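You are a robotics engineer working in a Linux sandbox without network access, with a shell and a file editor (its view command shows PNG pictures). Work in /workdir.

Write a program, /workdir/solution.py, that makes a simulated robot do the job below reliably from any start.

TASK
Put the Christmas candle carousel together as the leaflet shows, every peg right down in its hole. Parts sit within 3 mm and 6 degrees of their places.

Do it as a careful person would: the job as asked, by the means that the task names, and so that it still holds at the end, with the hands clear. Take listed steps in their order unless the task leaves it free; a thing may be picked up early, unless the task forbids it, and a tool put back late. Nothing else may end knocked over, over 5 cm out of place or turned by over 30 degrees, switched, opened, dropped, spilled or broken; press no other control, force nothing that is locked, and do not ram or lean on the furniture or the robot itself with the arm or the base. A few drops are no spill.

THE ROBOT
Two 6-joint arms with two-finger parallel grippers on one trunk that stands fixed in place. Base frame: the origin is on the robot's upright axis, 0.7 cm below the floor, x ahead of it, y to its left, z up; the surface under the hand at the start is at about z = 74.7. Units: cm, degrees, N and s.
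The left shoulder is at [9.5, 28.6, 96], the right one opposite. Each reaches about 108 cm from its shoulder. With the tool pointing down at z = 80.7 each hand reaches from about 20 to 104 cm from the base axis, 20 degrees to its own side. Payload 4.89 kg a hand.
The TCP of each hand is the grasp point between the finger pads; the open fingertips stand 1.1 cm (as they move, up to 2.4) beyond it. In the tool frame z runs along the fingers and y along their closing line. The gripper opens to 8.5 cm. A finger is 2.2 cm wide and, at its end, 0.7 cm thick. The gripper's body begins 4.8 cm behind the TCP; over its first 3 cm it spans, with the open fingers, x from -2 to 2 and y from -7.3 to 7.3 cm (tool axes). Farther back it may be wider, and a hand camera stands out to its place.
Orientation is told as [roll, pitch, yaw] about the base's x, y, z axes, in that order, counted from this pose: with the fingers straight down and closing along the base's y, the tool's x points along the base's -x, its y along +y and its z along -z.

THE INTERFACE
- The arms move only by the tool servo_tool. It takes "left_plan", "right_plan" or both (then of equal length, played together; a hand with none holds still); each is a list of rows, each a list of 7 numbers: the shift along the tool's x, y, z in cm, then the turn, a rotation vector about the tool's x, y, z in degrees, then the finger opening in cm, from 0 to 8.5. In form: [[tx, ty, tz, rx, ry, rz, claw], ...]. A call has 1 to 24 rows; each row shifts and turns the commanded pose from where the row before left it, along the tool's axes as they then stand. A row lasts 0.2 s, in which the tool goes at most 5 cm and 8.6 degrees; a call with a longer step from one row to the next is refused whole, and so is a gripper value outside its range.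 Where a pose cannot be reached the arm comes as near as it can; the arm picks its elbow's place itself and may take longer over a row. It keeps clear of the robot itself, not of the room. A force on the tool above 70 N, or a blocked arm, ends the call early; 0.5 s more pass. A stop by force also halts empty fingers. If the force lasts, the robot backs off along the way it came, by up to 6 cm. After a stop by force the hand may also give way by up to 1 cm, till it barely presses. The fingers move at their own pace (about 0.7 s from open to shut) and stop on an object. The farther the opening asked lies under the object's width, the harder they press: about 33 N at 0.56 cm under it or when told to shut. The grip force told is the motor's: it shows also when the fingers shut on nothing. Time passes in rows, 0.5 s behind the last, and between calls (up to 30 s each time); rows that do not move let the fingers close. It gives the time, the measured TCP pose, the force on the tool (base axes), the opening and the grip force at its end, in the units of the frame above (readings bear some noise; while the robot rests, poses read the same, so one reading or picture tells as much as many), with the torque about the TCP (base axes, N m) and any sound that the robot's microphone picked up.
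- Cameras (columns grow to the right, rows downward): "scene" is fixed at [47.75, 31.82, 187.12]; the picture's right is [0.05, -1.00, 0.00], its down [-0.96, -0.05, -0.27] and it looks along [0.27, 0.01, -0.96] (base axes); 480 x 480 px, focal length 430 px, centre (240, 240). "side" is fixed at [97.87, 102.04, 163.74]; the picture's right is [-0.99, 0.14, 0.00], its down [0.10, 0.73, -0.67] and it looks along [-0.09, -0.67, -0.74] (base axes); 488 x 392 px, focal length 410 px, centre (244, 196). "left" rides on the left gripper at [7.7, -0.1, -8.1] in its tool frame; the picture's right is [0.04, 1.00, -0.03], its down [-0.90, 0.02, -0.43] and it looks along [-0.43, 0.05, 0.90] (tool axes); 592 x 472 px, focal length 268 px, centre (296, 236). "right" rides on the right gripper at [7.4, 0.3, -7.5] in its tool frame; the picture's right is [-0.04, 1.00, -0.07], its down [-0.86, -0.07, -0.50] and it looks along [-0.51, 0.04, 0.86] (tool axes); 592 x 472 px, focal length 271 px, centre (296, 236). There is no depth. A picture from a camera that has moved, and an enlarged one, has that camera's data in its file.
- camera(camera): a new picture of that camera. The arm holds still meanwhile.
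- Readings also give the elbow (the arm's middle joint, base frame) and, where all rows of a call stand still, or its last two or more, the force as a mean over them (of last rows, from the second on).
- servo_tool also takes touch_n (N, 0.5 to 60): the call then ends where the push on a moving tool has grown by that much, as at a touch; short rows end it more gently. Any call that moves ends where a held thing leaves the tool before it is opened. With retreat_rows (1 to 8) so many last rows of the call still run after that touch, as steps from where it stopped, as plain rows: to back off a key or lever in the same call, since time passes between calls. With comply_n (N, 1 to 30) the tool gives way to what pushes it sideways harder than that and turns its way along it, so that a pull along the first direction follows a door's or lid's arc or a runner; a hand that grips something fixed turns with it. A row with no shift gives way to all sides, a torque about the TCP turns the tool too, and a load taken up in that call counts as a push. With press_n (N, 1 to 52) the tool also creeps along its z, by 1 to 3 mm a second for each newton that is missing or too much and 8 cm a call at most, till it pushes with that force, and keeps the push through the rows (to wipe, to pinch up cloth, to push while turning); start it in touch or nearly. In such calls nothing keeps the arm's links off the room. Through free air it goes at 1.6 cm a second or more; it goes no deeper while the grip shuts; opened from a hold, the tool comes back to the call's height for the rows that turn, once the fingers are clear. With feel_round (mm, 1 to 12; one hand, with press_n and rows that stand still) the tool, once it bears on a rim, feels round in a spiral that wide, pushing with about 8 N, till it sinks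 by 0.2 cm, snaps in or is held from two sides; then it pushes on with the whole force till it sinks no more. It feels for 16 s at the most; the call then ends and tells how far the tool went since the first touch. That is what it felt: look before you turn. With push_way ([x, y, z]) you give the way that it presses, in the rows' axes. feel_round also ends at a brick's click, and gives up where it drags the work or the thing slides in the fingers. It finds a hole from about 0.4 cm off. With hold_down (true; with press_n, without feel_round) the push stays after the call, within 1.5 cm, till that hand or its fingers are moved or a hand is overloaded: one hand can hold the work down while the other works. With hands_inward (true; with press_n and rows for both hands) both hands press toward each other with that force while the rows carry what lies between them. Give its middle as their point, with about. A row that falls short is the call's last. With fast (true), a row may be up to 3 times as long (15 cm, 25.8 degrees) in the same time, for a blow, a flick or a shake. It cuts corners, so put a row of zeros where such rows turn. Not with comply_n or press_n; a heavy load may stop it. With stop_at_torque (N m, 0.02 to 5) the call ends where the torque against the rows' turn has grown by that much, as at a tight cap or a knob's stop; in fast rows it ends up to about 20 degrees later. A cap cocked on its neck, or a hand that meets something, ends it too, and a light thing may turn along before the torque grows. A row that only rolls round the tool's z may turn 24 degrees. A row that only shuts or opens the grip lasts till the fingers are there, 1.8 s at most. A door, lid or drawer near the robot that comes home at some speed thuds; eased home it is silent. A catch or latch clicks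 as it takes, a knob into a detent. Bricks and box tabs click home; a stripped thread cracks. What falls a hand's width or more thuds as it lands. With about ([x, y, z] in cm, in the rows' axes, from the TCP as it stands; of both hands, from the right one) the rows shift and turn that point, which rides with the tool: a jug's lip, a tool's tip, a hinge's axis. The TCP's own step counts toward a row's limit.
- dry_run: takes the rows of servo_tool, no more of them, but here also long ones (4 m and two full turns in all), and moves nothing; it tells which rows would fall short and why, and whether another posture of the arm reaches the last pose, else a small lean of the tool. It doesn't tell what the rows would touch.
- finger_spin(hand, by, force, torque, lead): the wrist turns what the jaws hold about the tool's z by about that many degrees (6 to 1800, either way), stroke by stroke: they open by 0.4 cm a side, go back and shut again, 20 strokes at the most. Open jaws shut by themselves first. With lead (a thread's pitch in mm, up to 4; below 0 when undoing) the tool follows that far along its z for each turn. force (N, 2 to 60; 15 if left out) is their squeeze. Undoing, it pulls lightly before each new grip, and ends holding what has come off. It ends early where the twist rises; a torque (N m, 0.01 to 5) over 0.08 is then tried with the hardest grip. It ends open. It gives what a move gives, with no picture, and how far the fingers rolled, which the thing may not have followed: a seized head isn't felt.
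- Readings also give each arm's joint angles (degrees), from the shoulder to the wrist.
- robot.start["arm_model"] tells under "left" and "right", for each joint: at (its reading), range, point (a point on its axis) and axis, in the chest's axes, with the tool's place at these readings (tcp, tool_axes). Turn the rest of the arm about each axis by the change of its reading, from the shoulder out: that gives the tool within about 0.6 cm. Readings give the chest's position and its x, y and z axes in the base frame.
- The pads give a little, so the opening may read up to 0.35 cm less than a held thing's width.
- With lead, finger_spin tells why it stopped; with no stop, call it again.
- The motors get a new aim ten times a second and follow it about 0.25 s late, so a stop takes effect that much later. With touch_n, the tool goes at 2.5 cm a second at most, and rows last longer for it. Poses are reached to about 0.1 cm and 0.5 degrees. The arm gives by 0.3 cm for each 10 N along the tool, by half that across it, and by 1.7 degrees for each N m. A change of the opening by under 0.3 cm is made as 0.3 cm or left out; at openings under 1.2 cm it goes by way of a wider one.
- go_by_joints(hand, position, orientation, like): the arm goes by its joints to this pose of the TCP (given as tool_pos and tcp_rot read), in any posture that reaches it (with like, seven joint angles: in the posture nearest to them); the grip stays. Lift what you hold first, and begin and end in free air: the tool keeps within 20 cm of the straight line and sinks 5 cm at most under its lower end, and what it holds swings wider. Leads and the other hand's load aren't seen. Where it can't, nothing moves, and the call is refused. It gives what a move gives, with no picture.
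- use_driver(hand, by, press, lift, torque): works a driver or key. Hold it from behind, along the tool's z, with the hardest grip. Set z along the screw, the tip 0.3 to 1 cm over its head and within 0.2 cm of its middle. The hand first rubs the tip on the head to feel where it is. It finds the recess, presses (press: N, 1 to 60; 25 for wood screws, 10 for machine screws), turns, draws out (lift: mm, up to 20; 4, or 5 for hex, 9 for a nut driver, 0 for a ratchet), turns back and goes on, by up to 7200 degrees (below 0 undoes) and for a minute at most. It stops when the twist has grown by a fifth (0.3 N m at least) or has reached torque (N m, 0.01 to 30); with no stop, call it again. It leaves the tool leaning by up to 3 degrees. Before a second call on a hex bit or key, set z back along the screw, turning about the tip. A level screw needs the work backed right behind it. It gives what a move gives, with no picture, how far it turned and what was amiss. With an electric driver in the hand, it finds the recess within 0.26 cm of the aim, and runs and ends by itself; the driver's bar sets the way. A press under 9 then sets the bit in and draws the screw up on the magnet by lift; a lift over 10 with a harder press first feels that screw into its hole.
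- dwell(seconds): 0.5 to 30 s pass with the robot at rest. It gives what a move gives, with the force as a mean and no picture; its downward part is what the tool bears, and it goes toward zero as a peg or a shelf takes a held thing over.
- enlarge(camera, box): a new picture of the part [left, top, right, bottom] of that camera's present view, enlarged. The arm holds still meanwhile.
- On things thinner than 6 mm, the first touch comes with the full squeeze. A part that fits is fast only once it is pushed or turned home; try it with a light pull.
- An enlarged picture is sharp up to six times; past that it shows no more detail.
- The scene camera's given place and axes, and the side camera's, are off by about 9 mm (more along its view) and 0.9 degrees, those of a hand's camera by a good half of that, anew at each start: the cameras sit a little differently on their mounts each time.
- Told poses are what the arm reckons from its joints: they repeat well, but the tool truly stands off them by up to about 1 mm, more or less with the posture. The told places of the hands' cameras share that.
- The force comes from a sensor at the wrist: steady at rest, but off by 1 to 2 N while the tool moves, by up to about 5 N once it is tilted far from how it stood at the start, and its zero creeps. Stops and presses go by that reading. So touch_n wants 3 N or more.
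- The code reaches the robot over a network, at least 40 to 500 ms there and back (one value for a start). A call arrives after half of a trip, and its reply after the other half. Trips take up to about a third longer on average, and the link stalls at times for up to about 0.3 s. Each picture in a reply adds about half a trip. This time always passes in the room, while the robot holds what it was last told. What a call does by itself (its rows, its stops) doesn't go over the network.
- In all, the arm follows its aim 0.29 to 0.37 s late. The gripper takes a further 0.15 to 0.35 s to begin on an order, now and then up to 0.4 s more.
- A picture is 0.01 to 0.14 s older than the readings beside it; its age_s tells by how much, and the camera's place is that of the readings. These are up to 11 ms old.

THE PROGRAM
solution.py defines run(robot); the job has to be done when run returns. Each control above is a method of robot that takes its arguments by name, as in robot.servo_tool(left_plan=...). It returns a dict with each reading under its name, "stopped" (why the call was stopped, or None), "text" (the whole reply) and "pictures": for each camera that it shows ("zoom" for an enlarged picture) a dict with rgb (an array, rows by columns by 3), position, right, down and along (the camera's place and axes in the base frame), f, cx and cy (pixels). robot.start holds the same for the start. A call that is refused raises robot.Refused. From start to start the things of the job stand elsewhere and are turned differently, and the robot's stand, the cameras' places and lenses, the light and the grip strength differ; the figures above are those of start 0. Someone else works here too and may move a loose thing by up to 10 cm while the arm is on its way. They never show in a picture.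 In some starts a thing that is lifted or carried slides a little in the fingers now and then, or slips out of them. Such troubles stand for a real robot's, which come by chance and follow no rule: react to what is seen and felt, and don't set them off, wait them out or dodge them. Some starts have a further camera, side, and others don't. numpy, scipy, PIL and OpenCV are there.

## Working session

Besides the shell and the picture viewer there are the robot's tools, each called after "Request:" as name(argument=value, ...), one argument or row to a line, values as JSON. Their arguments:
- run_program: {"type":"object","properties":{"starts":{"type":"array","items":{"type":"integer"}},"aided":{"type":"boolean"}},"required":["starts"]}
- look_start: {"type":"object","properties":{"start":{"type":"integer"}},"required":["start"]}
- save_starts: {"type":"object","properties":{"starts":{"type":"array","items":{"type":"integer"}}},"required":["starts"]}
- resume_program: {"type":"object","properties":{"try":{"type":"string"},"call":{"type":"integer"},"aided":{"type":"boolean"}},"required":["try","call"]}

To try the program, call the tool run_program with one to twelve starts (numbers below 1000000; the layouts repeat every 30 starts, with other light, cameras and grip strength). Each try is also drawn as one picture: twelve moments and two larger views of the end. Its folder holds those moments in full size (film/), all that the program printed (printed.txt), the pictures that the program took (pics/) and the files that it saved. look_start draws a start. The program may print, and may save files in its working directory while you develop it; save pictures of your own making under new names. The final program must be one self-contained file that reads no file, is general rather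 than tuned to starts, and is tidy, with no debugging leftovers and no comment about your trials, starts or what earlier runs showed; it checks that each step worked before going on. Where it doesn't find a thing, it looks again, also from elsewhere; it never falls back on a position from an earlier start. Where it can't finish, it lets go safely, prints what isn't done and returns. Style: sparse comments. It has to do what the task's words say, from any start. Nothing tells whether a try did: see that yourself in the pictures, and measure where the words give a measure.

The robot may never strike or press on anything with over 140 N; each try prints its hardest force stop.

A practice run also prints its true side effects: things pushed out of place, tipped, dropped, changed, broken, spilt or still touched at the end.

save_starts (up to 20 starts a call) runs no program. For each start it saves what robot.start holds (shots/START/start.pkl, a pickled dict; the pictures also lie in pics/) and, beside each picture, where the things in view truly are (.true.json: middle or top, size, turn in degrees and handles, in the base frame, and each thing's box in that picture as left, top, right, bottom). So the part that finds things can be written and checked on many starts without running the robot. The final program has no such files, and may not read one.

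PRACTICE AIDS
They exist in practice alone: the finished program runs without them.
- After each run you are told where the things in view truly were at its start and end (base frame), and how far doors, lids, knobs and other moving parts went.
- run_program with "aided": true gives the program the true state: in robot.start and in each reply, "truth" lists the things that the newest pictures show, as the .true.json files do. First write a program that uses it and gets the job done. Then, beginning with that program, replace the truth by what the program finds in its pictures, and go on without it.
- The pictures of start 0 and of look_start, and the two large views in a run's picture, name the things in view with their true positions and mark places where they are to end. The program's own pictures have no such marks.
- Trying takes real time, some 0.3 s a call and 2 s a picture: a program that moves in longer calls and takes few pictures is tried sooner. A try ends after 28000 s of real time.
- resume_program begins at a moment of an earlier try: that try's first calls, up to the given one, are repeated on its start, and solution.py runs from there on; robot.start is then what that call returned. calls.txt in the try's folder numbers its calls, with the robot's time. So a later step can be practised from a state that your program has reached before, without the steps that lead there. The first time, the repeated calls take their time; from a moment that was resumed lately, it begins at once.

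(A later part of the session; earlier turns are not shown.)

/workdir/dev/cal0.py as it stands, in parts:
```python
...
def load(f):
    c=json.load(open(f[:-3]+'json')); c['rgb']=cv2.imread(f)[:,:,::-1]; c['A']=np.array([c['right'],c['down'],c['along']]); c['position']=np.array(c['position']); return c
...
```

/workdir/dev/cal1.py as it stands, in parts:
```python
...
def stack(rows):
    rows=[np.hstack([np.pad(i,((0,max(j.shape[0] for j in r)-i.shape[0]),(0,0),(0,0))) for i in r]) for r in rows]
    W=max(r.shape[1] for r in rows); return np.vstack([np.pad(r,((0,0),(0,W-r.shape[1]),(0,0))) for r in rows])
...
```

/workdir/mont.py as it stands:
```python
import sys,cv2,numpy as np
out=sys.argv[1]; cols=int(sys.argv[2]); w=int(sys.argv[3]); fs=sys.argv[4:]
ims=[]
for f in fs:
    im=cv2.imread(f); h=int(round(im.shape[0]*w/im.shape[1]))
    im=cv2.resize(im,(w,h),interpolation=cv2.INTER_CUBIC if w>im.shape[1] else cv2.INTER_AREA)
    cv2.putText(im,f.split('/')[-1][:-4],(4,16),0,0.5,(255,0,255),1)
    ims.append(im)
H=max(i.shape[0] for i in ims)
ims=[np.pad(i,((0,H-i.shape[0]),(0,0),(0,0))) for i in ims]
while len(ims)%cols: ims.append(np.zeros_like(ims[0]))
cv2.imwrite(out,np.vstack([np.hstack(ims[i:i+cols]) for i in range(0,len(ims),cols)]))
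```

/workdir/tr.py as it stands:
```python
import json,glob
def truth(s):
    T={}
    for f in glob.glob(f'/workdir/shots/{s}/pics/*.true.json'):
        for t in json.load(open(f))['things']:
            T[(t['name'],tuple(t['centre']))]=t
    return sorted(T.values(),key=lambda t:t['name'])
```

View /workdir/v/a.png

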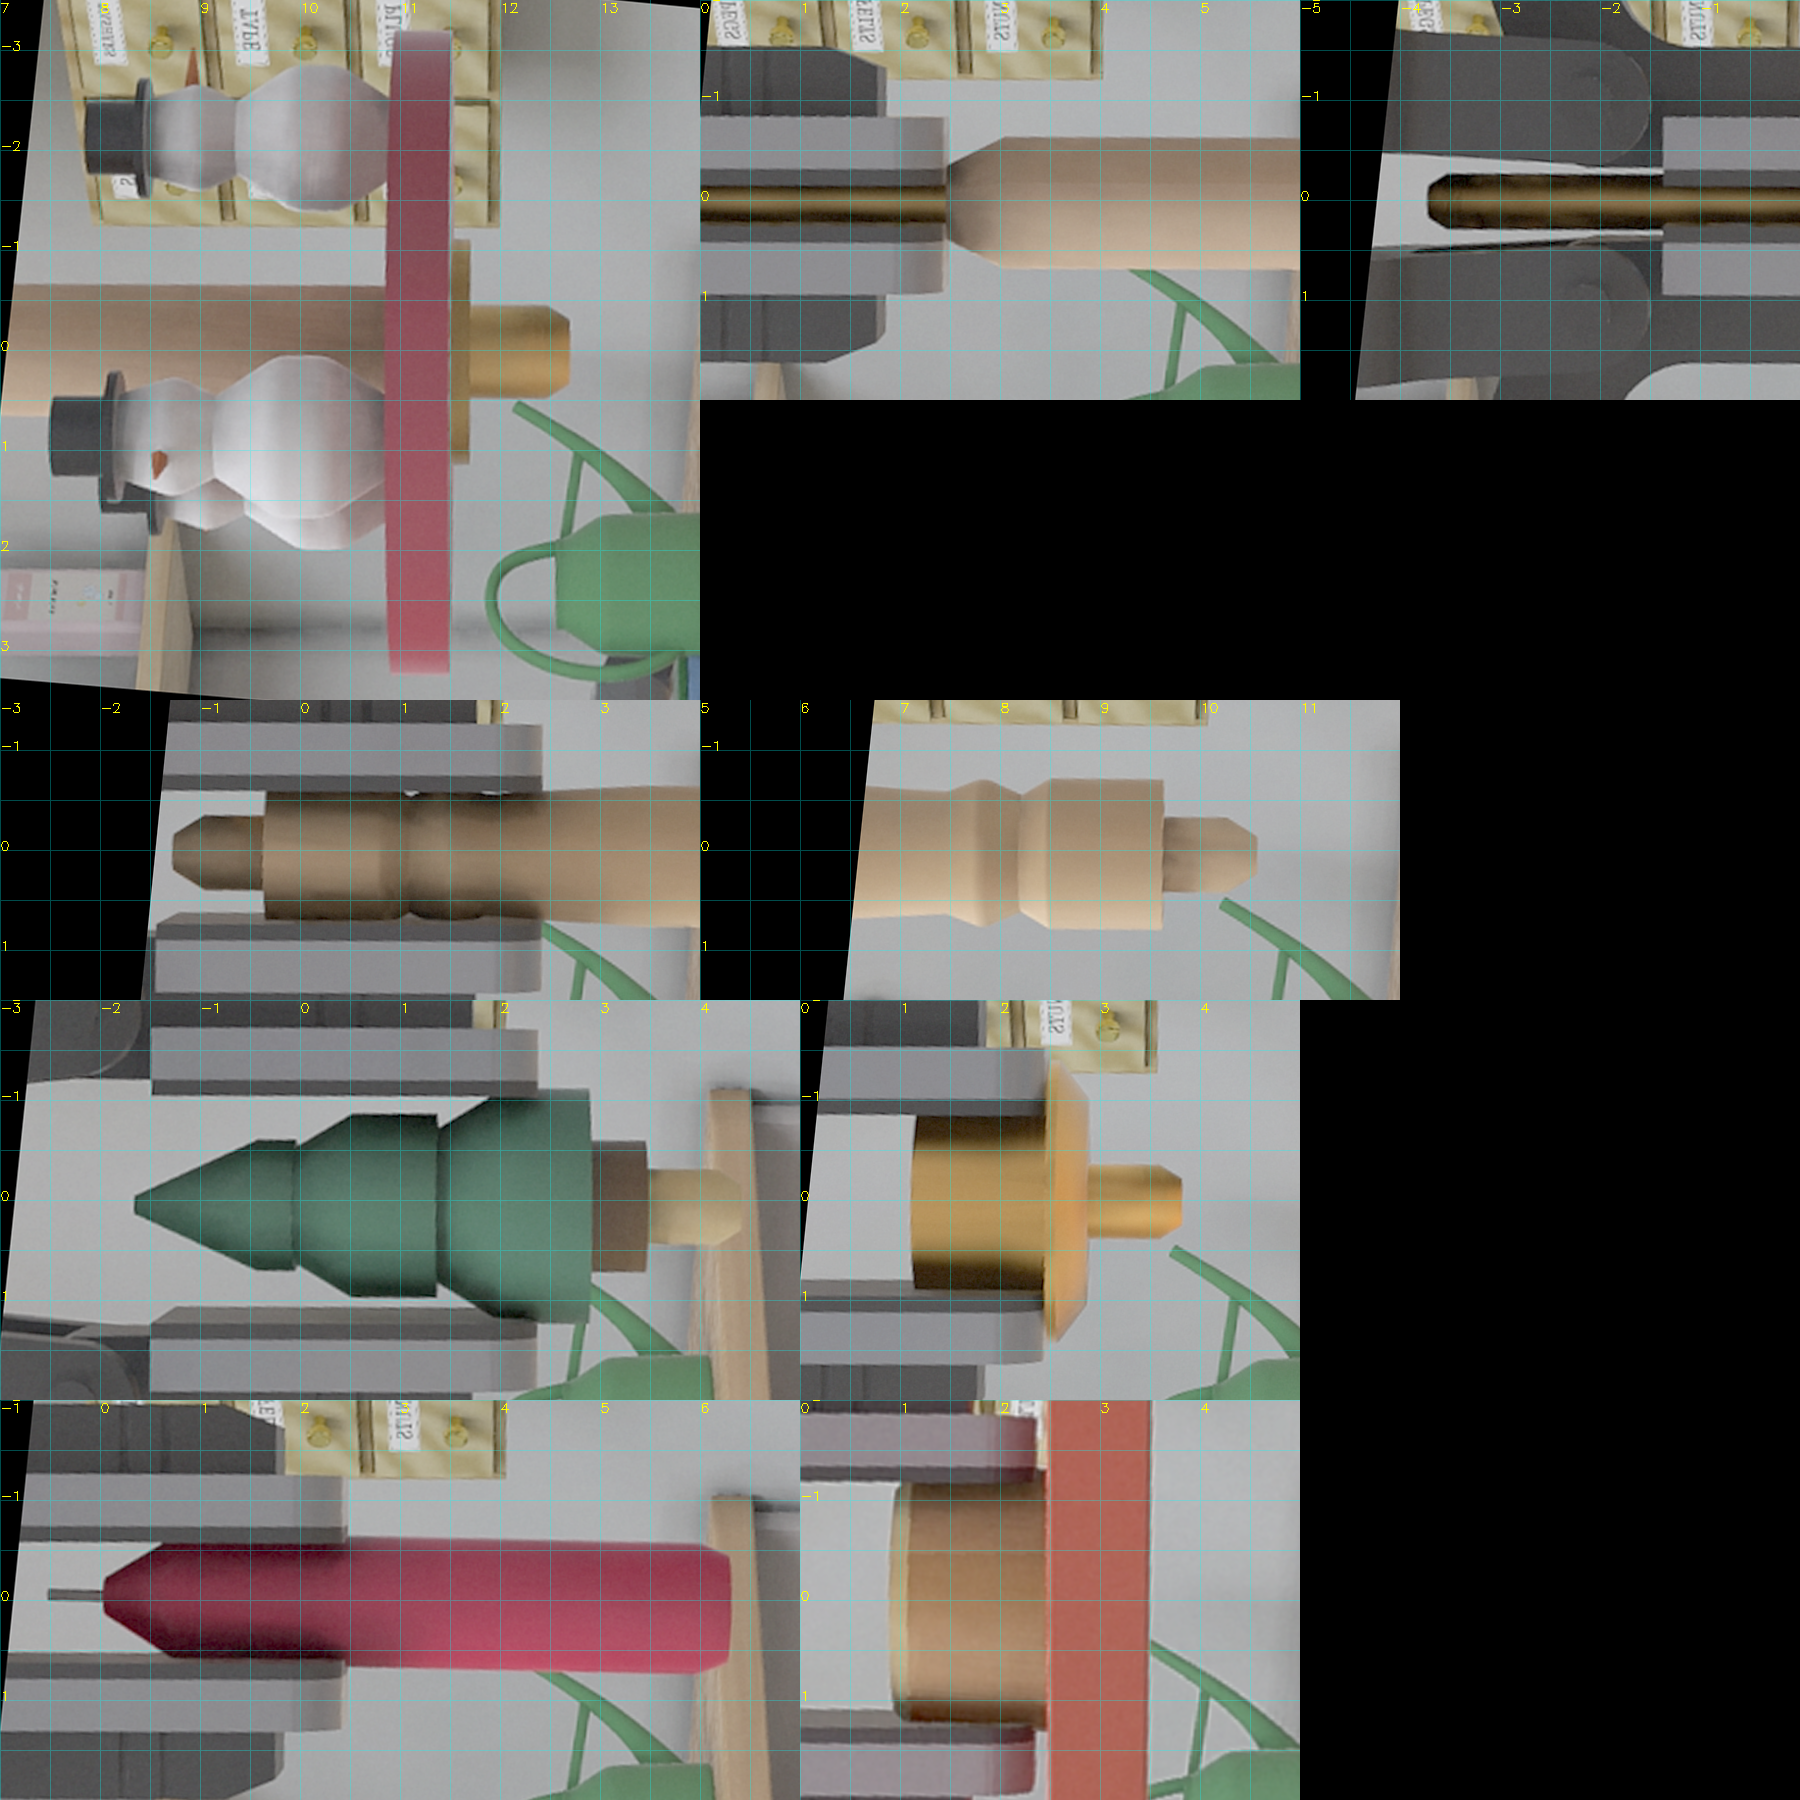

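View /workdir/v/b.png

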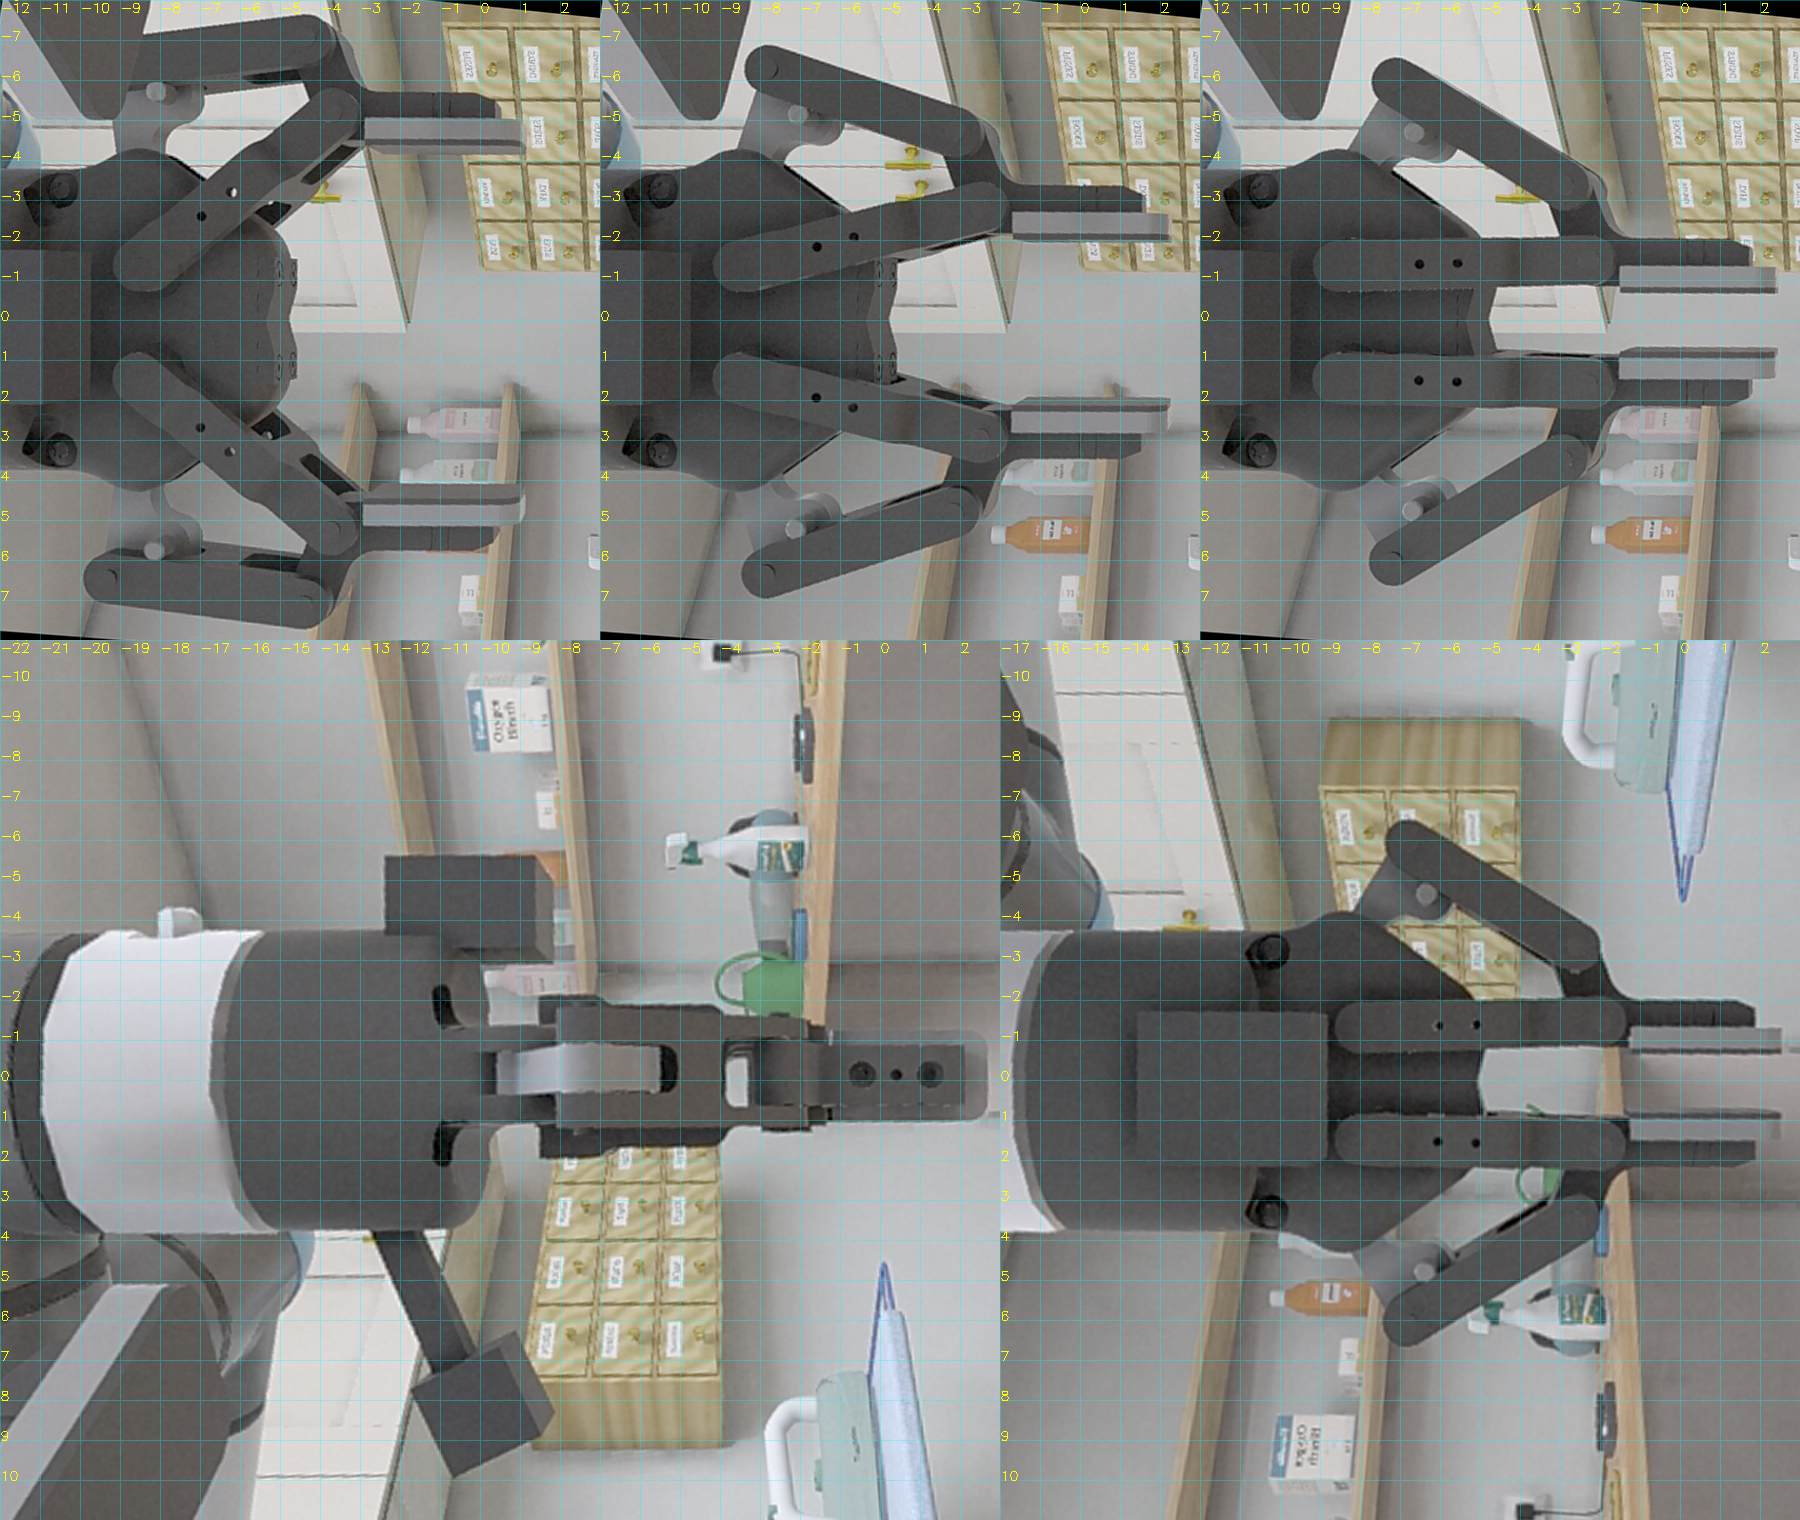

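```bash
cd /workdir; mkdir -p src
cat > src/a_core.py <<'E'
"""Assembles the candle carousel with the left hand while the right hand's camera checks each grip."""
import itertools

import cv2
import numpy as np
from scipy import ndimage
from scipy.optimize import least_squares
from scipy.spatial import ConvexHull
from scipy.spatial.transform import Rotation

UP = np.array([0.0, 0.0, 1.0])
DOWNWARD = np.diag([-1.0, 1.0, -1.0])


class Setback(Exception):
    """A step did not work out."""


# ---------------------------------------------------------------- geometry

def norm(v):
    return np.linalg.norm(v, axis=-1)


def unit(v):
    v = np.asarray(v, float)
    return v / np.maximum(norm(v), 1e-9)[..., None]


def turn(degrees):
    return cv2.Rodrigues(np.radians(np.asarray(degrees, float)))[0]


def turn_of(R):
    return Rotation.from_matrix(R).as_rotvec(degrees=True)


def angle(a, b):
    return np.degrees(np.arccos(np.clip(unit(a) @ unit(b), -1, 1)))


def bearing(v):
    return np.degrees(np.arctan2(v[1], v[0]))


def heading(degrees):
    return turn(UP * degrees)[:, 0]


def swing(a, b):
    """The least rotation that takes direction a to b."""
    return turn(unit(np.cross(a, b)) * angle(a, b))


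def pose(p=(0, 0, 0), R=np.eye(3)):
    T = np.eye(4)
    T[:3, :3], T[:3, 3] = R, p
    return T


def inverse(T):
    return pose(-T[:3, 3] @ T[:3, :3], T[:3, :3].T)


def apply(T, points):
    return np.asarray(points, float) @ T[:3, :3].T + T[:3, 3]


def shifted(T, by):
    return pose(T[:3, 3] + by, T[:3, :3])


def nudged(T, step):
    return T @ pose(step[:3], turn(step[3:]))


def offset(A, B):
    """The step that nudges pose A to pose B."""
    D = inverse(A) @ B
    return np.r_[D[:3, 3], turn_of(D[:3, :3])]


def grid(*axes):
    return np.stack(np.meshgrid(*axes, indexing="ij"), -1).reshape(-1, len(axes)).astype(float)


E
cat > dev/collect.py <<'E'
import pickle
class Arm:
    def __init__(self, robot, side):
        self.robot, self.side = robot, side
        self.read(robot.start)
        self.aim, self.claw = self.tool.copy(), 8.5
        model = robot.start["arm_model"][side]
        points, across = np.array(model["point"]), np.array(model["axis"][1])
        flat = points - np.outer(points @ across, across)
        self.shoulder = points[0] + robot.start["chest position"]
        self.upper, self.fore = norm(flat[3] - flat[1]), norm(flat[4] - flat[3])
        self.aside = (points[5] - points[0]) @ across
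        self.wrist = abs((points[6] - points[5]) @ model["axis"][5])
        self.hand = abs((model["tcp"] - points[5]) @ model["axis"][6])
    def read(self, reply):
        self.reply=reply
        R = Rotation.from_euler("xyz", reply[self.side + "_tcp_rot"], degrees=True).as_matrix()
        self.tool = pose(reply[self.side + "_tool_pos"], R @ DOWNWARD)
        self.width = reply[self.side + "_width"]
    def posture(self,T):
        x, z = T[:3, 0], T[:3, 2]
        W = T[:3, 3] - self.hand * z - self.shoulder
        a = bearing(W) - np.degrees(np.arcsin(self.aside / max(norm(W[:2]), 20)))
        e, n = heading(a), heading(a + 90)
        w = unit(np.cross(z, n))
        V = W - self.wrist * w - self.aside * n
        return np.array([a, bearing([w @ e, w[2]]), 90 - angle(z, n), bearing([-x @ w, x @ np.cross(z, w)])]), self.upper+self.fore-norm(V)
    def attitude(self,q):
        return turn(UP*q[0])@turn([0,-q[1],0])@turn([q[2],0,0])@turn(UP*q[3])@DOWNWARD
    def go(self,T,claw=None):
        if claw is not None: self.claw=claw
        A=self.aim; q0,q1=self.posture(A)[0],self.posture(T)[0]
        n=1
        while True:
            P=[pose(A[:3,3]+(T[:3,3]-A[:3,3])*s,self.attitude(q0+(q1-q0)*s)) for s in np.linspace(0,1,n+1)]
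            rows=np.array([offset(a,b) for a,b in zip(P,P[1:])])
            if norm(rows[:,:3]).max()<4.9 and norm(rows[:,3:]).max()<8.5: break
            n+=1
        rows=[[*map(float,r),self.claw] for r in rows]
        for i in range(0,n,24):
            self.read(self.robot.servo_tool(**{self.side+'_plan':rows[i:i+24]}))
        self.aim=T
        print(self.side,n,self.reply['stopped'],offset(T,self.tool).round(2),'slack %.1f'%self.posture(T)[1],q1.round(),self.reply[self.side+'_joint angles'])
def campose(p):
    A=np.array([p['right'],p['down'],p['along']]).T
    return pose(p['position'],Rotation.from_matrix(A).as_matrix())
def run(robot):
    L,R=Arm(robot,'left'),Arm(robot,'right'); out=[]
    st=robot.start; mount={a.side:inverse(a.tool)@campose(st['pictures'][a.side]) for a in (L,R)}
    def pix(cam,P):
        p=st['pictures'][cam]; T=campose(p) if cam=='scene' else {'left':L,'right':R}[cam].tool@mount[cam]
        q=apply(inverse(T),P); return q[...,:2]/np.maximum(q[...,2:],1)*p['f']+[p['cx'],p['cy']]
    def shot(tag,cam,P,k=None):
        size=np.array(st['pictures'][cam]['rgb'].shape[1::-1]); u=np.clip(pix(cam,P),0,size); lo,hi=u.min(0),u.max(0)
        if k is None: k=min(6,(size/(hi-lo)).min())
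        t=np.ceil(size/k); n=np.maximum(np.ceil((hi-lo)/t-.1),1); o=np.clip(np.round((lo+hi-n*t)/2),0,np.maximum(size-n*t,0)); tiles=[]
        for ij in grid(range(int(n[0])),range(int(n[1]))):
            a=np.minimum(o+ij*t,size-t); r=robot.enlarge(camera=cam,box=[int(v) for v in (*a,*(a+t))]); tiles.append(r['pictures']['zoom'])
        out.append(dict(tag=tag,cam=cam,tiles=tiles,tool=L.tool,width=L.width,rtool=R.tool))
    b=[t for t in st['truth'] if 'base' in t['name']][0]; C=np.array(b['centre'])+UP
    eye=np.array([36,-33,107.]); S=np.array([68,18,99.])
    z=unit(S-UP*6-eye); x=unit(np.cross(z,UP)); y=np.cross(z,x)
    R.go(pose(eye,np.array([-y,x,z]).T@turn([0,0,180]))@inverse(mount['right']))
    L.go(pose([36,66,108],DOWNWARD))
    out.append(dict(tag='scene0',cam='scene',tiles=[robot.camera(camera='scene')['pictures']['scene']]))
    M=pose(C,turn(UP*48))
    shot('scene','scene',apply(M,grid([-56,54],[-28,26],[-3,8])),3)
    shot('scenebase','scene',apply(M,grid([-11,11],[-11,11],[0])))
    def view(target,eye,spin):
        d=unit(target-eye); Rv=swing(-UP,d)@turn(UP*spin)@DOWNWARD@turn([0,15,0])
        T=pose(eye-Rv@mount['left'][:3,3],Rv)
        while L.posture(T)[1]<1: T=shifted(T,-heading(L.posture(T)[0][0]))
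        L.go(T)
    region=apply(M,grid(np.linspace(-56,54,8),[-26,0,26],[-3,8]))
    board=apply(M,grid([-10,10],[-10,10],[0]))
    for tag,t,e,spin in (('s',[15,0,0],[8,30,40],-40),('s',[-25,0,0],[-20,28,40],-40),('s',[-25,0,0],[-48,8,42],20),('s',[-22,4,0],[-6,-2,44],-110)):
        view(apply(M,t),apply(M,e),spin); shot('survey','left',region,2); shot('cal','left',board)
    a=bearing(C-L.shoulder)
    for az,r,h,spin in ((90,17,29,-90),(180,6,30,-160),(180,22,25,0),(-130,18,30,100)):
        view(C,C+heading(a+az)*r+UP*h,a+spin); shot('cal','left',board)
    L.go(pose(C+[-8,0,21],DOWNWARD))
    fing=lambda:apply(L.tool,grid([-1.5,1.5],[-L.width/2-2,L.width/2+2],[-2,3]))
    shot('fing','left',fing()); L.go(L.aim,3); shot('fing','left',fing())
    L.go(pose(S,turn(UP*(bearing(S-eye)-90))@DOWNWARD),2)
    shot('fing','left',fing())
    shot('obs','right',apply(L.tool,grid([-4,4],[-4,4],[-4,6])))
    shot('obsall','right',apply(M,grid([-40,40],[-15,15],[-3,22])),4)
    pickle.dump(dict(start=st,out=out),open('data.pkl','wb'))
E
cat src/a_core.py dev/collect.py > solution.py; python3 -c "
exec(open('solution.py').read())
class Rb: start=pickle.load(open('shots/0/start.pkl','rb'))
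for s in ('left','right'):
    a=Arm(Rb,s); print(vars(a).keys(),a.upper,a.fore,a.aside,a.wrist,a.hand,a.posture(a.tool)); T=nudged(a.tool,np.array([1,2,3,20,-30,50.])); print(abs(a.attitude(a.posture(T)[0])-T[:3,:3]).max())
mount=inverse(a.tool)@campose(Rb.start['pictures']['right'])
eye=np.array([36,-33,107.]); S=np.array([68,18,99.])
z=unit(S-UP*6-eye); x=unit(np.cross(z,UP)); y=np.cross(z,x)
for r in (0,90,180,270):
  T=pose(eye,np.array([-y,x,z]).T@turn([0,0,r]))@inverse(mount); print(r,T.round(2),a.posture(T),T[:3,3]-24.2*T[:3,2])
"
```

```text
dict_keys(['robot', 'side', 'reply', 'tool', 'width', 'aim', 'claw', 'shoulder', 'upper', 'fore', 'aside', 'wrist', 'hand']) 42.49587292044137 39.196775067777494 -13.402628 10.001987 24.203370000000003 (array([ 14.61929728,   0.        ,   0.        , -14.61929728]), np.float64(29.43221066555224))
4.440892098500626e-16
dict_keys(['robot', 'side', 'reply', 'tool', 'width', 'aim', 'claw', 'shoulder', 'upper', 'fore', 'aside', 'wrist', 'hand']) 42.49515912760374 39.201024086579906 13.395446 9.998018 24.212061000000002 (array([ 23.4053361 ,   0.03972337,   0.09177176, -23.40536792]), np.float64(20.511611972481568))
5.551115123125783e-16
0 [[-1.0000e+00  8.0000e-02  1.0000e-02  4.3450e+01]
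 [ 3.0000e-02  2.6000e-01  9.6000e-01 -2.6020e+01]
 [ 8.0000e-02  9.6000e-01 -2.6000e-01  1.0421e+02]
 [ 0.0000e+00  0.0000e+00  0.0000e+00  1.0000e+00]] (array([-31.9653262 , -62.28421389,  55.60182335,  61.9320355 ]), np.float64(43.02023146797724)) [ 43.14485927 -49.36805647 110.57139396]
90 [[-1.9000e-01  8.7000e-01  4.5000e-01  4.0590e+01]
 [-2.3000e-01 -4.8000e-01  8.4000e-01 -2.4790e+01]
 [ 9.5000e-01  6.0000e-02  2.9000e-01  1.0215e+02]
 [ 0.0000e+00  0.0000e+00  0.0000e+00  1.0000e+00]] (array([ -41.77557609, -142.13864024,   68.14697532,   53.4292274 ]), np.float64(53.46026406467817)) [ 29.74448859 -45.22466687  95.03575166]
180 [[ 4.7000e-01 -4.0000e-02  8.8000e-01  3.9160e+01]
 [-8.7000e-01 -1.9000e-01  4.6000e-01 -2.3070e+01]
 [ 1.5000e-01 -9.8000e-01 -1.3000e-01  1.0515e+02]
 [ 0.0000e+00  0.0000e+00  0.0000e+00  1.0000e+00]] (array([ -8.58001322,  80.9499942 ,  35.71544345, 104.06670701]), np.float64(71.6331106882428)) [ 17.86518168 -34.14719076 108.23671313]
270 [[-3.3000e-01 -8.3000e-01  4.4000e-01  4.2020e+01]
 [-6.0000e-01  5.5000e-01  5.8000e-01 -2.4300e+01]
 [-7.3000e-01 -7.0000e-02 -6.8000e-01  1.0721e+02]
 [ 0.0000e+00  0.0000e+00  0.0000e+00  1.0000e+00]] (array([-23.33314877,  14.67544606,  44.97543734,  75.56230139]), np.float64(53.71603008318537)) [ 31.26555236 -38.29058036 123.77235543]
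```

```bash
cd /workdir; sed -i 's/turn(\[0,0,180\]))@inverse/turn([0,0,270]))@inverse/; s/eye=np.array(\[36,-33,107.\])/eye=np.array([38,-34,107.])/' dev/collect.py; cat src/a_core.py dev/collect.py > solution.py; df -h /workdir | tail -1
```

```text
/dev/vda        252G  1.7G   80G   3% /
```

Request:
run_program(
  starts=[60,76,80],
  aided=true,
)

```text
start 60: the program ran to its end; ended at 54 s after 53 calls; force stops 0; side effects: none; picture: runs/006_start60/film.png
truly, at the start (base frame, cm): carousel fan middle [106.6, 59.1, 78.4], turned 116.0 degrees; carousel roof middle [80.4, 58.1, 76.9], turned -137.0 degrees; snowman turntable middle [88.9, 46.7, 84.5], turned -132.0 degrees; carousel base middle [79.9, 30.2, 76.9], turned -123.0 degrees; carousel pillar middle [75.4, 13.1, 82.3], turned -7.0 degrees; candle holder middle [71.0, 49.2, 76.1], turned 38.0 degrees; carousel candle middle [72.1, 16.0, 79.2], turned -83.0 degrees; wooden fir tree middle [56.0, 15.7, 79.1], turned -83.0 degrees; carousel pillar middle [70.8, 7.9, 82.3], turned -131.0 degrees; candle holder middle [42.0, 11.2, 77.3], turned -166.0 degrees; carousel candle middle [63.1, 13.2, 79.2], turned 53.0 degrees; wooden fir tree middle [57.9, -6.2, 79.1], turned 12.0 degrees; carousel pillar middle [64.8, 4.3, 82.1], turned 63.0 degrees; candle holder middle [68.7, 40.1, 77.3], turned 135.0 degrees; carousel candle middle [61.8, 4.7, 79.2], turned 158.0 degrees; wooden fir tree middle [48.1, 26.9, 75.8], turned 13.0 degrees
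truly, at the end (base frame, cm): carousel fan middle [106.6, 59.1, 78.4], turned 116.0 degrees; carousel roof middle [80.4, 58.1, 76.9], turned -137.0 degrees; snowman turntable middle [88.9, 46.7, 84.5], turned -132.0 degrees; carousel base middle [79.9, 30.2, 76.9], turned -123.0 degrees; carousel pillar middle [75.4, 13.1, 82.3], turned -7.0 degrees; candle holder middle [71.0, 49.2, 76.1], turned 38.0 degrees; carousel candle middle [72.1, 16.0, 79.2], turned -83.0 degrees; wooden fir tree middle [56.0, 15.7, 79.1], turned -83.0 degrees; carousel pillar middle [70.8, 7.9, 82.3], turned -131.0 degrees; candle holder middle [42.0, 11.2, 77.3], turned -166.0 degrees; carousel candle middle [63.1, 13.2, 79.2], turned 53.0 degrees; wooden fir tree middle [57.9, -6.2, 79.1], turned 12.0 degrees; carousel pillar middle [64.8, 4.3, 82.1], turned 63.0 degrees; candle holder middle [68.7, 40.1, 77.3], turned 135.0 degrees; carousel candle middle [61.8, 4.7, 79.2], turned 158.0 degrees; wooden fir tree middle [48.1, 26.9, 75.8], turned 13.0 degrees
right 12 None [ 0.06  0.01  0.03  0.15 -0.1  -0.24] slack 50.3 [-24.   5.  48.  80.] [-24.4, -30.6, 0.0, 135.3, 109.8, 42.1, -79.7]
left 7 None [ 0.04  0.04  0.02  0.2  -0.2   0.  ] slack 37.1 [ 59.   0.   0. -59.] [-59.3, -17.8, 0.0, 114.1, 96.2, 89.8, -59.3]
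left 8 None [ 0.02 -0.06  0.03  0.03 -0.07 -0.16] slack 22.1 [ 26.  16. -17. -62.] [-25.7, 10.8, 0.0, 86.4, 113.3, 73.3, -62.2]
left 7 None [ 0.05 -0.05  0.02 -0.19  0.17  0.09] slack 32.4 [  9.   8. -20. -48.] [-8.5, -10.6, 0.0, 106.0, 103.1, 70.7, -48.2]
left 9 None [ 0.04  0.04 -0.   -0.11 -0.04  0.1 ] slack 20.6 [-33.   5.  15.  53.] [33.4, 8.8, 0.0, 83.4, 97.3, 104.6, 53.2]
left 17 None [-0.02 -0.12  0.02 -0.17 -0.05  0.05] slack 2.0 [ -10.  -14.    2. -102.] [9.6, 43.7, 0.0, 26.5, 56.3, 91.9, -102.0]
left 6 None [-0.01 -0.06 -0.01 -0.05 -0.12 -0.18] slack 9.9 [  12.   -6.  -14. -111.] [-11.5, 38.5, 0.0, 57.1, 90.0, 75.5, -111.2]
left 10 None [-0.06 -0.01 -0.04  0.08  0.2   0.2 ] slack 32.6 [   0.   26.    1. -169.] [-0.3, 17.3, 0.0, 106.6, 149.9, 91.1, -169.3]
left 19 None [ 0.07  0.05  0.01 -0.28 -0.05 -0.17] slack 35.3 [  6.  26.  -7. -14.] [-6.2, 11.8, 0.0, 111.1, 148.5, 83.5, -13.7]
left 12 None [-0.04  0.09  0.03 -0.13  0.2  -0.04] slack 30.6 [-4. 23.  6. 91.] [4.1, 14.4, 0.0, 102.8, 140.3, 96.2, 90.6]
left 11 None [ 0.    0.03  0.04  0.1  -0.   -0.2 ] slack 19.8 [ 1.  0.  0. -1.] [-1.5, 25.2, 0.0, 81.7, 106.9, 89.9, -1.3]
left 1 None [ 0.    0.03  0.03  0.1  -0.   -0.3 ] slack 19.8 [ 1.  0.  0. -1.] [-1.5, 25.2, 0.0, 81.7, 106.9, 89.9, -1.2]
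left 4 None [ 0.02 -0.05  0.   -0.3   0.   -0.08] slack 20.2 [-10.   0.   0. -20.] [9.6, 24.4, 0.0, 82.7, 107.2, 90.2, -20.2]

start 76: the program ran to its end; ended at 45 s after 54 calls; force stops 0; side effects: none; picture: runs/006_start76/film.png
truly, at the start (base frame, cm): carousel fan middle [111.9, 50.1, 78.3], turned 43.0 degrees; carousel roof middle [88.5, 49.5, 77.2], turned 158.0 degrees; snowman turntable middle [109.4, 25.7, 76.7], turned -136.0 degrees; carousel base middle [81.9, 31.8, 76.9], turned -53.0 degrees; carousel pillar middle [75.2, 13.9, 82.0], turned -21.0 degrees; candle holder middle [54.7, 24.9, 77.3], turned -165.0 degrees; carousel candle middle [70.6, 18.5, 79.0], turned 19.0 degrees; wooden fir tree middle [90.6, 23.1, 77.8], turned -5.0 degrees; carousel pillar middle [70.6, 9.3, 82.0], turned 125.0 degrees; candle holder middle [56.0, -10.8, 76.2], turned -86.0 degrees; carousel candle middle [66.1, 13.9, 79.0], turned -6.0 degrees; wooden fir tree middle [71.4, 13.7, 79.0], turned 45.0 degrees; carousel pillar middle [66.0, 4.8, 82.0], turned -135.0 degrees; candle holder middle [45.6, 9.6, 77.3], turned 36.0 degrees; carousel candle middle [61.5, 9.4, 79.0], turned -135.0 degrees; wooden fir tree middle [41.0, 13.4, 77.8], turned -116.0 degrees
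truly, at the end (base frame, cm): carousel fan middle [111.9, 50.1, 78.3], turned 43.0 degrees; carousel roof middle [88.5, 49.5, 77.2], turned 158.0 degrees; snowman turntable middle [109.4, 25.7, 76.7], turned -136.0 degrees; carousel base middle [81.9, 31.8, 76.9], turned -53.0 degrees; carousel pillar middle [75.2, 13.9, 82.0], turned -21.0 degrees; candle holder middle [54.7, 24.9, 77.3], turned -165.0 degrees; carousel candle middle [70.6, 18.5, 79.0], turned 19.0 degrees; wooden fir tree middle [90.6, 23.1, 77.8], turned -5.0 degrees; carousel pillar middle [70.6, 9.3, 82.0], turned 125.0 degrees; candle holder middle [56.0, -10.8, 76.2], turned -86.0 degrees; carousel candle middle [66.1, 13.9, 79.0], turned -6.0 degrees; wooden fir tree middle [71.4, 13.7, 79.0], turned 45.0 degrees; carousel pillar middle [66.0, 4.8, 82.0], turned -135.0 degrees; candle holder middle [45.6, 9.6, 77.3], turned 36.0 degrees; carousel candle middle [61.5, 9.4, 79.0], turned -135.0 degrees; wooden fir tree middle [41.0, 13.4, 77.8], turned -116.0 degrees
right 13 None [ 0.01  0.02 -0.02  0.14 -0.28 -0.03] slack 52.8 [-28.   9.  55.  82.] [-28.0, -36.0, 0.0, 139.0, 111.7, 34.8, -81.6]
left 7 None [-0.01 -0.04 -0.03  0.2  -0.2   0.  ] slack 37.1 [ 59.   0.   0. -59.] [-59.2, -17.8, 0.0, 114.0, 96.1, 89.7, -59.2]
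left 9 None [ 0.02 -0.01 -0.1  -0.03  0.02 -0.06] slack 19.7 [ 26.  16. -17. -62.] [-25.6, 14.5, 0.0, 81.3, 112.0, 73.4, -62.2]
left 7 None [-0.03 -0.03  0.   -0.12  0.06  0.01] slack 30.6 [ 10.   7. -20. -49.] [-9.4, -7.2, 0.0, 102.6, 102.8, 70.5, -49.1]
left 9 None [ 0.04 -0.01 -0.01 -0.01 -0.04  0.1 ] slack 20.1 [-30.   6.  14.  50.] [30.3, 9.6, 0.0, 82.4, 98.0, 104.3, 50.0]
left 17 None [ 0.02  0.04  0.06  0.03  0.24 -0.02] slack 1.8 [  -9.  -14.    2. -103.] [8.9, 45.1, 0.0, 24.1, 55.2, 92.4, -102.7]
left 6 None [-0.04 -0.   -0.01 -0.11 -0.22 -0.05] slack 8.4 [  12.   -5.  -14. -110.] [-12.0, 41.1, 0.0, 52.5, 88.3, 75.3, -110.3]
left 10 None [ 0.01  0.04 -0.04  0.02  0.1   0.31] slack 31.7 [   1.   26.    1. -169.] [-1.2, 18.9, 0.0, 104.7, 149.7, 91.3, -168.9]
left 19 None [-0.   -0.03 -0.   -0.13 -0.15  0.13] slack 32.9 [  7.  26.  -6. -13.] [-6.9, 14.7, 0.0, 106.8, 147.2, 83.7, -13.2]
left 12 None [-0.02 -0.01 -0.02  0.16 -0.14 -0.07] slack 29.2 [-2. 23.  6. 90.] [2.2, 16.4, 0.0, 100.1, 139.8, 96.3, 90.2]
left 12 None [ 0.    0.05 -0.04  0.1  -0.2   0.2 ] slack 18.3 [ 3.  0.  0. -3.] [-2.8, 27.3, 0.0, 78.5, 106.0, 89.9, -3.0]
left 1 None [ 0.05 -0.02  0.06  0.1  -0.2   0.1 ] slack 18.3 [ 3.  0.  0. -3.] [-2.7, 27.3, 0.0, 78.6, 106.1, 89.9, -2.8]
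left 4 None [-0.03 -0.05  0.06 -0.   -0.2  -0.08] slack 20.2 [-10.   0.   0. -20.] [9.6, 24.5, 0.0, 82.7, 107.4, 90.0, -20.4]

start 80: the program ran to its end; ended at 62 s after 58 calls; force stops 0; side effects: none; picture: runs/006_start80/film.png
truly, at the start (base frame, cm): carousel fan middle [111.4, 40.8, 77.7], turned -170.0 degrees; carousel roof middle [89.9, 30.6, 76.5], turned -131.0 degrees; snowman turntable middle [109.0, 19.2, 83.9], turned -50.0 degrees; carousel base middle [95.7, 11.4, 76.2], turned -48.0 degrees; carousel pillar middle [85.9, -5.7, 81.6], turned -70.0 degrees; candle holder middle [55.0, 0.2, 75.2], turned -140.0 degrees; carousel candle middle [79.3, 0.8, 78.5], turned -175.0 degrees; wooden fir tree middle [57.7, -7.7, 78.4], turned 101.0 degrees; carousel pillar middle [81.0, -10.6, 81.6], turned -154.0 degrees; candle holder middle [79.9, 22.2, 76.6], turned 174.0 degrees; carousel candle middle [73.9, -4.8, 78.5], turned 140.0 degrees; wooden fir tree middle [76.7, 7.1, 78.4], turned -18.0 degrees; carousel pillar middle [76.1, -15.4, 81.6], turned -135.0 degrees; candle holder middle [62.3, 4.6, 76.6], turned 48.0 degrees; carousel candle middle [71.3, -10.5, 78.5], turned -135.0 degrees; wooden fir tree middle [87.0, -1.8, 78.4], turned 37.0 degrees
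truly, at the end (base frame, cm): carousel fan middle [111.4, 40.8, 77.7], turned -170.0 degrees; carousel roof middle [89.9, 30.6, 76.5], turned -131.0 degrees; snowman turntable middle [109.0, 19.2, 83.9], turned -50.0 degrees; carousel base middle [95.7, 11.4, 76.2], turned -48.0 degrees; carousel pillar middle [85.9, -5.7, 81.6], turned -70.0 degrees; candle holder middle [55.0, 0.2, 75.2], turned -140.0 degrees; carousel candle middle [79.3, 0.8, 78.5], turned -175.0 degrees; wooden fir tree middle [57.7, -7.7, 78.4], turned 101.0 degrees; carousel pillar middle [81.0, -10.6, 81.6], turned -154.0 degrees; candle holder middle [79.9, 22.2, 76.6], turned 174.0 degrees; carousel candle middle [73.9, -4.8, 78.5], turned 140.0 degrees; wooden fir tree middle [76.7, 7.1, 78.4], turned -18.0 degrees; carousel pillar middle [76.1, -15.4, 81.6], turned -135.0 degrees; candle holder middle [62.3, 4.6, 76.6], turned 48.0 degrees; carousel candle middle [71.3, -10.5, 78.5], turned -135.0 degrees; wooden fir tree middle [87.0, -1.8, 78.4], turned 37.0 degrees
right 11 None [-0.02  0.06  0.03  0.28  0.02 -0.1 ] slack 50.7 [-25.   2.  50.  88.] [-24.8, -33.2, 0.0, 135.8, 105.5, 40.4, -87.3]
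left 10 None [-0.01  0.01 -0.03  0.2  -0.1   0.  ] slack 37.1 [ 59.   0.   0. -59.] [-59.2, -17.7, 0.0, 113.9, 96.1, 89.8, -59.2]
left 13 None [-0.08 -0.06  0.01  0.17  0.32 -0.02] slack 10.5 [  5.  21. -10. -42.] [-5.0, 32.4, 0.0, 58.4, 111.3, 80.0, -42.2]
left 7 None [ 0.01  0.06 -0.    0.08 -0.04  0.02] slack 17.7 [-12.  14. -16. -27.] [12.3, 18.7, 0.0, 77.0, 110.0, 74.3, -26.7]
left 9 None [-0.07 -0.01 -0.05 -0.04  0.06  0.01] slack 1.6 [-39.   4.  15.  59.] [38.5, 49.4, 0.0, 22.3, 75.4, 104.9, 58.6]
left 17 None [ 0.02  0.04 -0.01 -0.18  0.09 -0.19] slack 1.1 [-19. -14.  -0. -93.] [19.1, 48.3, 0.0, 19.0, 53.2, 89.8, -92.6]
left 6 None [ 0.08  0.07 -0.02  0.22 -0.12  0.06] slack 1.8 [  -2.   -4.  -15. -107.] [2.3, 57.9, 0.0, 23.3, 76.5, 75.2, -107.2]
left 10 None [ 0.04  0.01 -0.08 -0.11 -0.08 -0.06] slack 13.9 [ -11.   26.    2. -167.] [11.4, 42.1, 0.0, 67.9, 135.9, 91.8, -167.3]
left 19 None [-0.06 -0.02 -0.03  0.19  0.05 -0.22] slack 16.5 [-8. 26. -5. -9.] [8.4, 37.2, 0.0, 74.0, 137.1, 85.2, -9.2]
left 12 None [ 0.04 -0.07 -0.09  0.08  0.21  0.  ] slack 11.5 [-15.  23.   7.  92.] [15.2, 41.6, 0.0, 61.5, 126.1, 96.7, 91.8]
left 10 None [-0.01 -0.03 -0.1   0.1   0.1   0.1 ] slack 1.0 [-12.   0.   0.  12.] [11.7, 62.2, 0.0, 18.0, 80.2, 89.8, 11.6]
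left 1 None [-0.02 -0.04 -0.11  0.2   0.    0.1 ] slack 1.0 [-12.   0.   0.  12.] [11.7, 62.2, 0.0, 18.1, 80.2, 89.8, 11.6]
left 5 None [ 0.01 -0.03 -0.06 -0.   -0.4  -0.08] slack 20.2 [-10.   0.   0. -20.] [9.5, 24.3, 0.0, 82.8, 107.5, 89.9, -20.4]
```

```bash
cd /workdir; ls -l --time-style=full-iso runs/*/data.pkl; du -sh runs
```

```text
-rw-r--r-- 1 agent agent 35320780 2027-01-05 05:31:38.116082389 +0000 runs/006_start60/data.pkl
-rw-r--r-- 1 agent agent 35718188 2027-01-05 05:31:34.228082203 +0000 runs/006_start76/data.pkl
-rw-r--r-- 1 agent agent 39072711 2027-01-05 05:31:48.968082908 +0000 runs/006_start80/data.pkl
207M	runs
```

```bash
cd /workdir; cat > dev/data.py <<'E'
import pickle,glob,cv2,numpy as np
def mosaic(tiles):
    f=tiles[0]['f']; H,W=tiles[0]['rgb'].shape[:2]; c=np.array([[t['cx'],t['cy']] for t in tiles]); c0=c.max(0); sz=np.round(c0-c.min(0)+[W,H]).astype(int)
    im=np.zeros((sz[1],sz[0],3),'u1')
    for t,ci in zip(tiles,c):
        o=np.round(c0-ci).astype(int); im[o[1]:o[1]+H,o[0]:o[0]+W]=t['rgb']
    return dict(tiles[0],rgb=im,cx=c0[0],cy=c0[1])
def load(s):
    d=pickle.load(open(sorted(glob.glob(f'/workdir/runs/*_start{s}/data.pkl'))[-1],'rb'))
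    for o in d['out']: o['pic']=mosaic(o['tiles'])
    return d
E
python3 -c "
import sys; sys.path.insert(0,'dev')
from data import *
d=load(60)
for i,o in enumerate(d['out']):
    print(i,o['tag'],len(o['tiles']),o['pic']['rgb'].shape,[(t['f'],t['cx'],t['cy']) for t in o['tiles']][:2]); cv2.imwrite(f'v/o{i:02d}.png',o['pic']['rgb'][:,:,::-1])
"; python3 mont.py v/a.png 2 950 v/o01.png v/o05.png v/o07.png v/o09.png;  python3 mont.py v/b.png 4 450 v/o1[1-9].png
```

```text
0 scene0 1 (480, 480, 3) [(415.5, 240.0, 240.0)]
1 scene 6 (960, 1440, 3) [(1246.5, 720.0, 483.0), (1246.5, 720.0, 3.0)]
2 scenebase 1 (480, 480, 3) [(2292.5, 165.5, 226.2)]
3 survey 4 (944, 1184, 3) [(511.1, 592.0, 472.0), (511.1, 592.0, 0.0)]
4 cal 1 (472, 592, 3) [(1096.2, 716.4, 553.4)]
5 survey 4 (944, 1184, 3) [(511.1, 592.0, 472.0), (511.1, 592.0, 0.0)]
6 cal 1 (472, 592, 3) [(927.8, -217.8, 406.6)]
7 survey 4 (944, 1184, 3) [(511.1, 592.0, 472.0), (511.1, 592.0, 0.0)]
8 cal 1 (472, 592, 3) [(1483.1, 121.9, 134.4)]
9 survey 4 (944, 1184, 3) [(511.1, 592.0, 472.0), (511.1, 592.0, 0.0)]
10 cal 1 (472, 592, 3) [(689.2, 30.3, 636.5)]
11 cal 1 (472, 592, 3) [(566.3, 299.3, 436.5)]
12 cal 1 (472, 592, 3) [(504.3, 319.7, 353.4)]
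13 cal 1 (472, 592, 3) [(620.0, 300.9, 459.2)]
14 cal 1 (472, 592, 3) [(555.8, 280.8, 413.3)]
15 fing 1 (472, 592, 3) [(387.8, 303.6, 129.0)]
16 fing 1 (472, 592, 3) [(697.1, 297.4, 43.7)]
17 fing 1 (472, 592, 3) [(813.3, 296.0, 13.2)]
18 obs 1 (472, 592, 3) [(1446.2, 299.0, 125.5)]
19 obsall 4 (944, 1184, 3) [(968.2, 516.0, 668.0), (968.2, 516.0, 196.0)]
```

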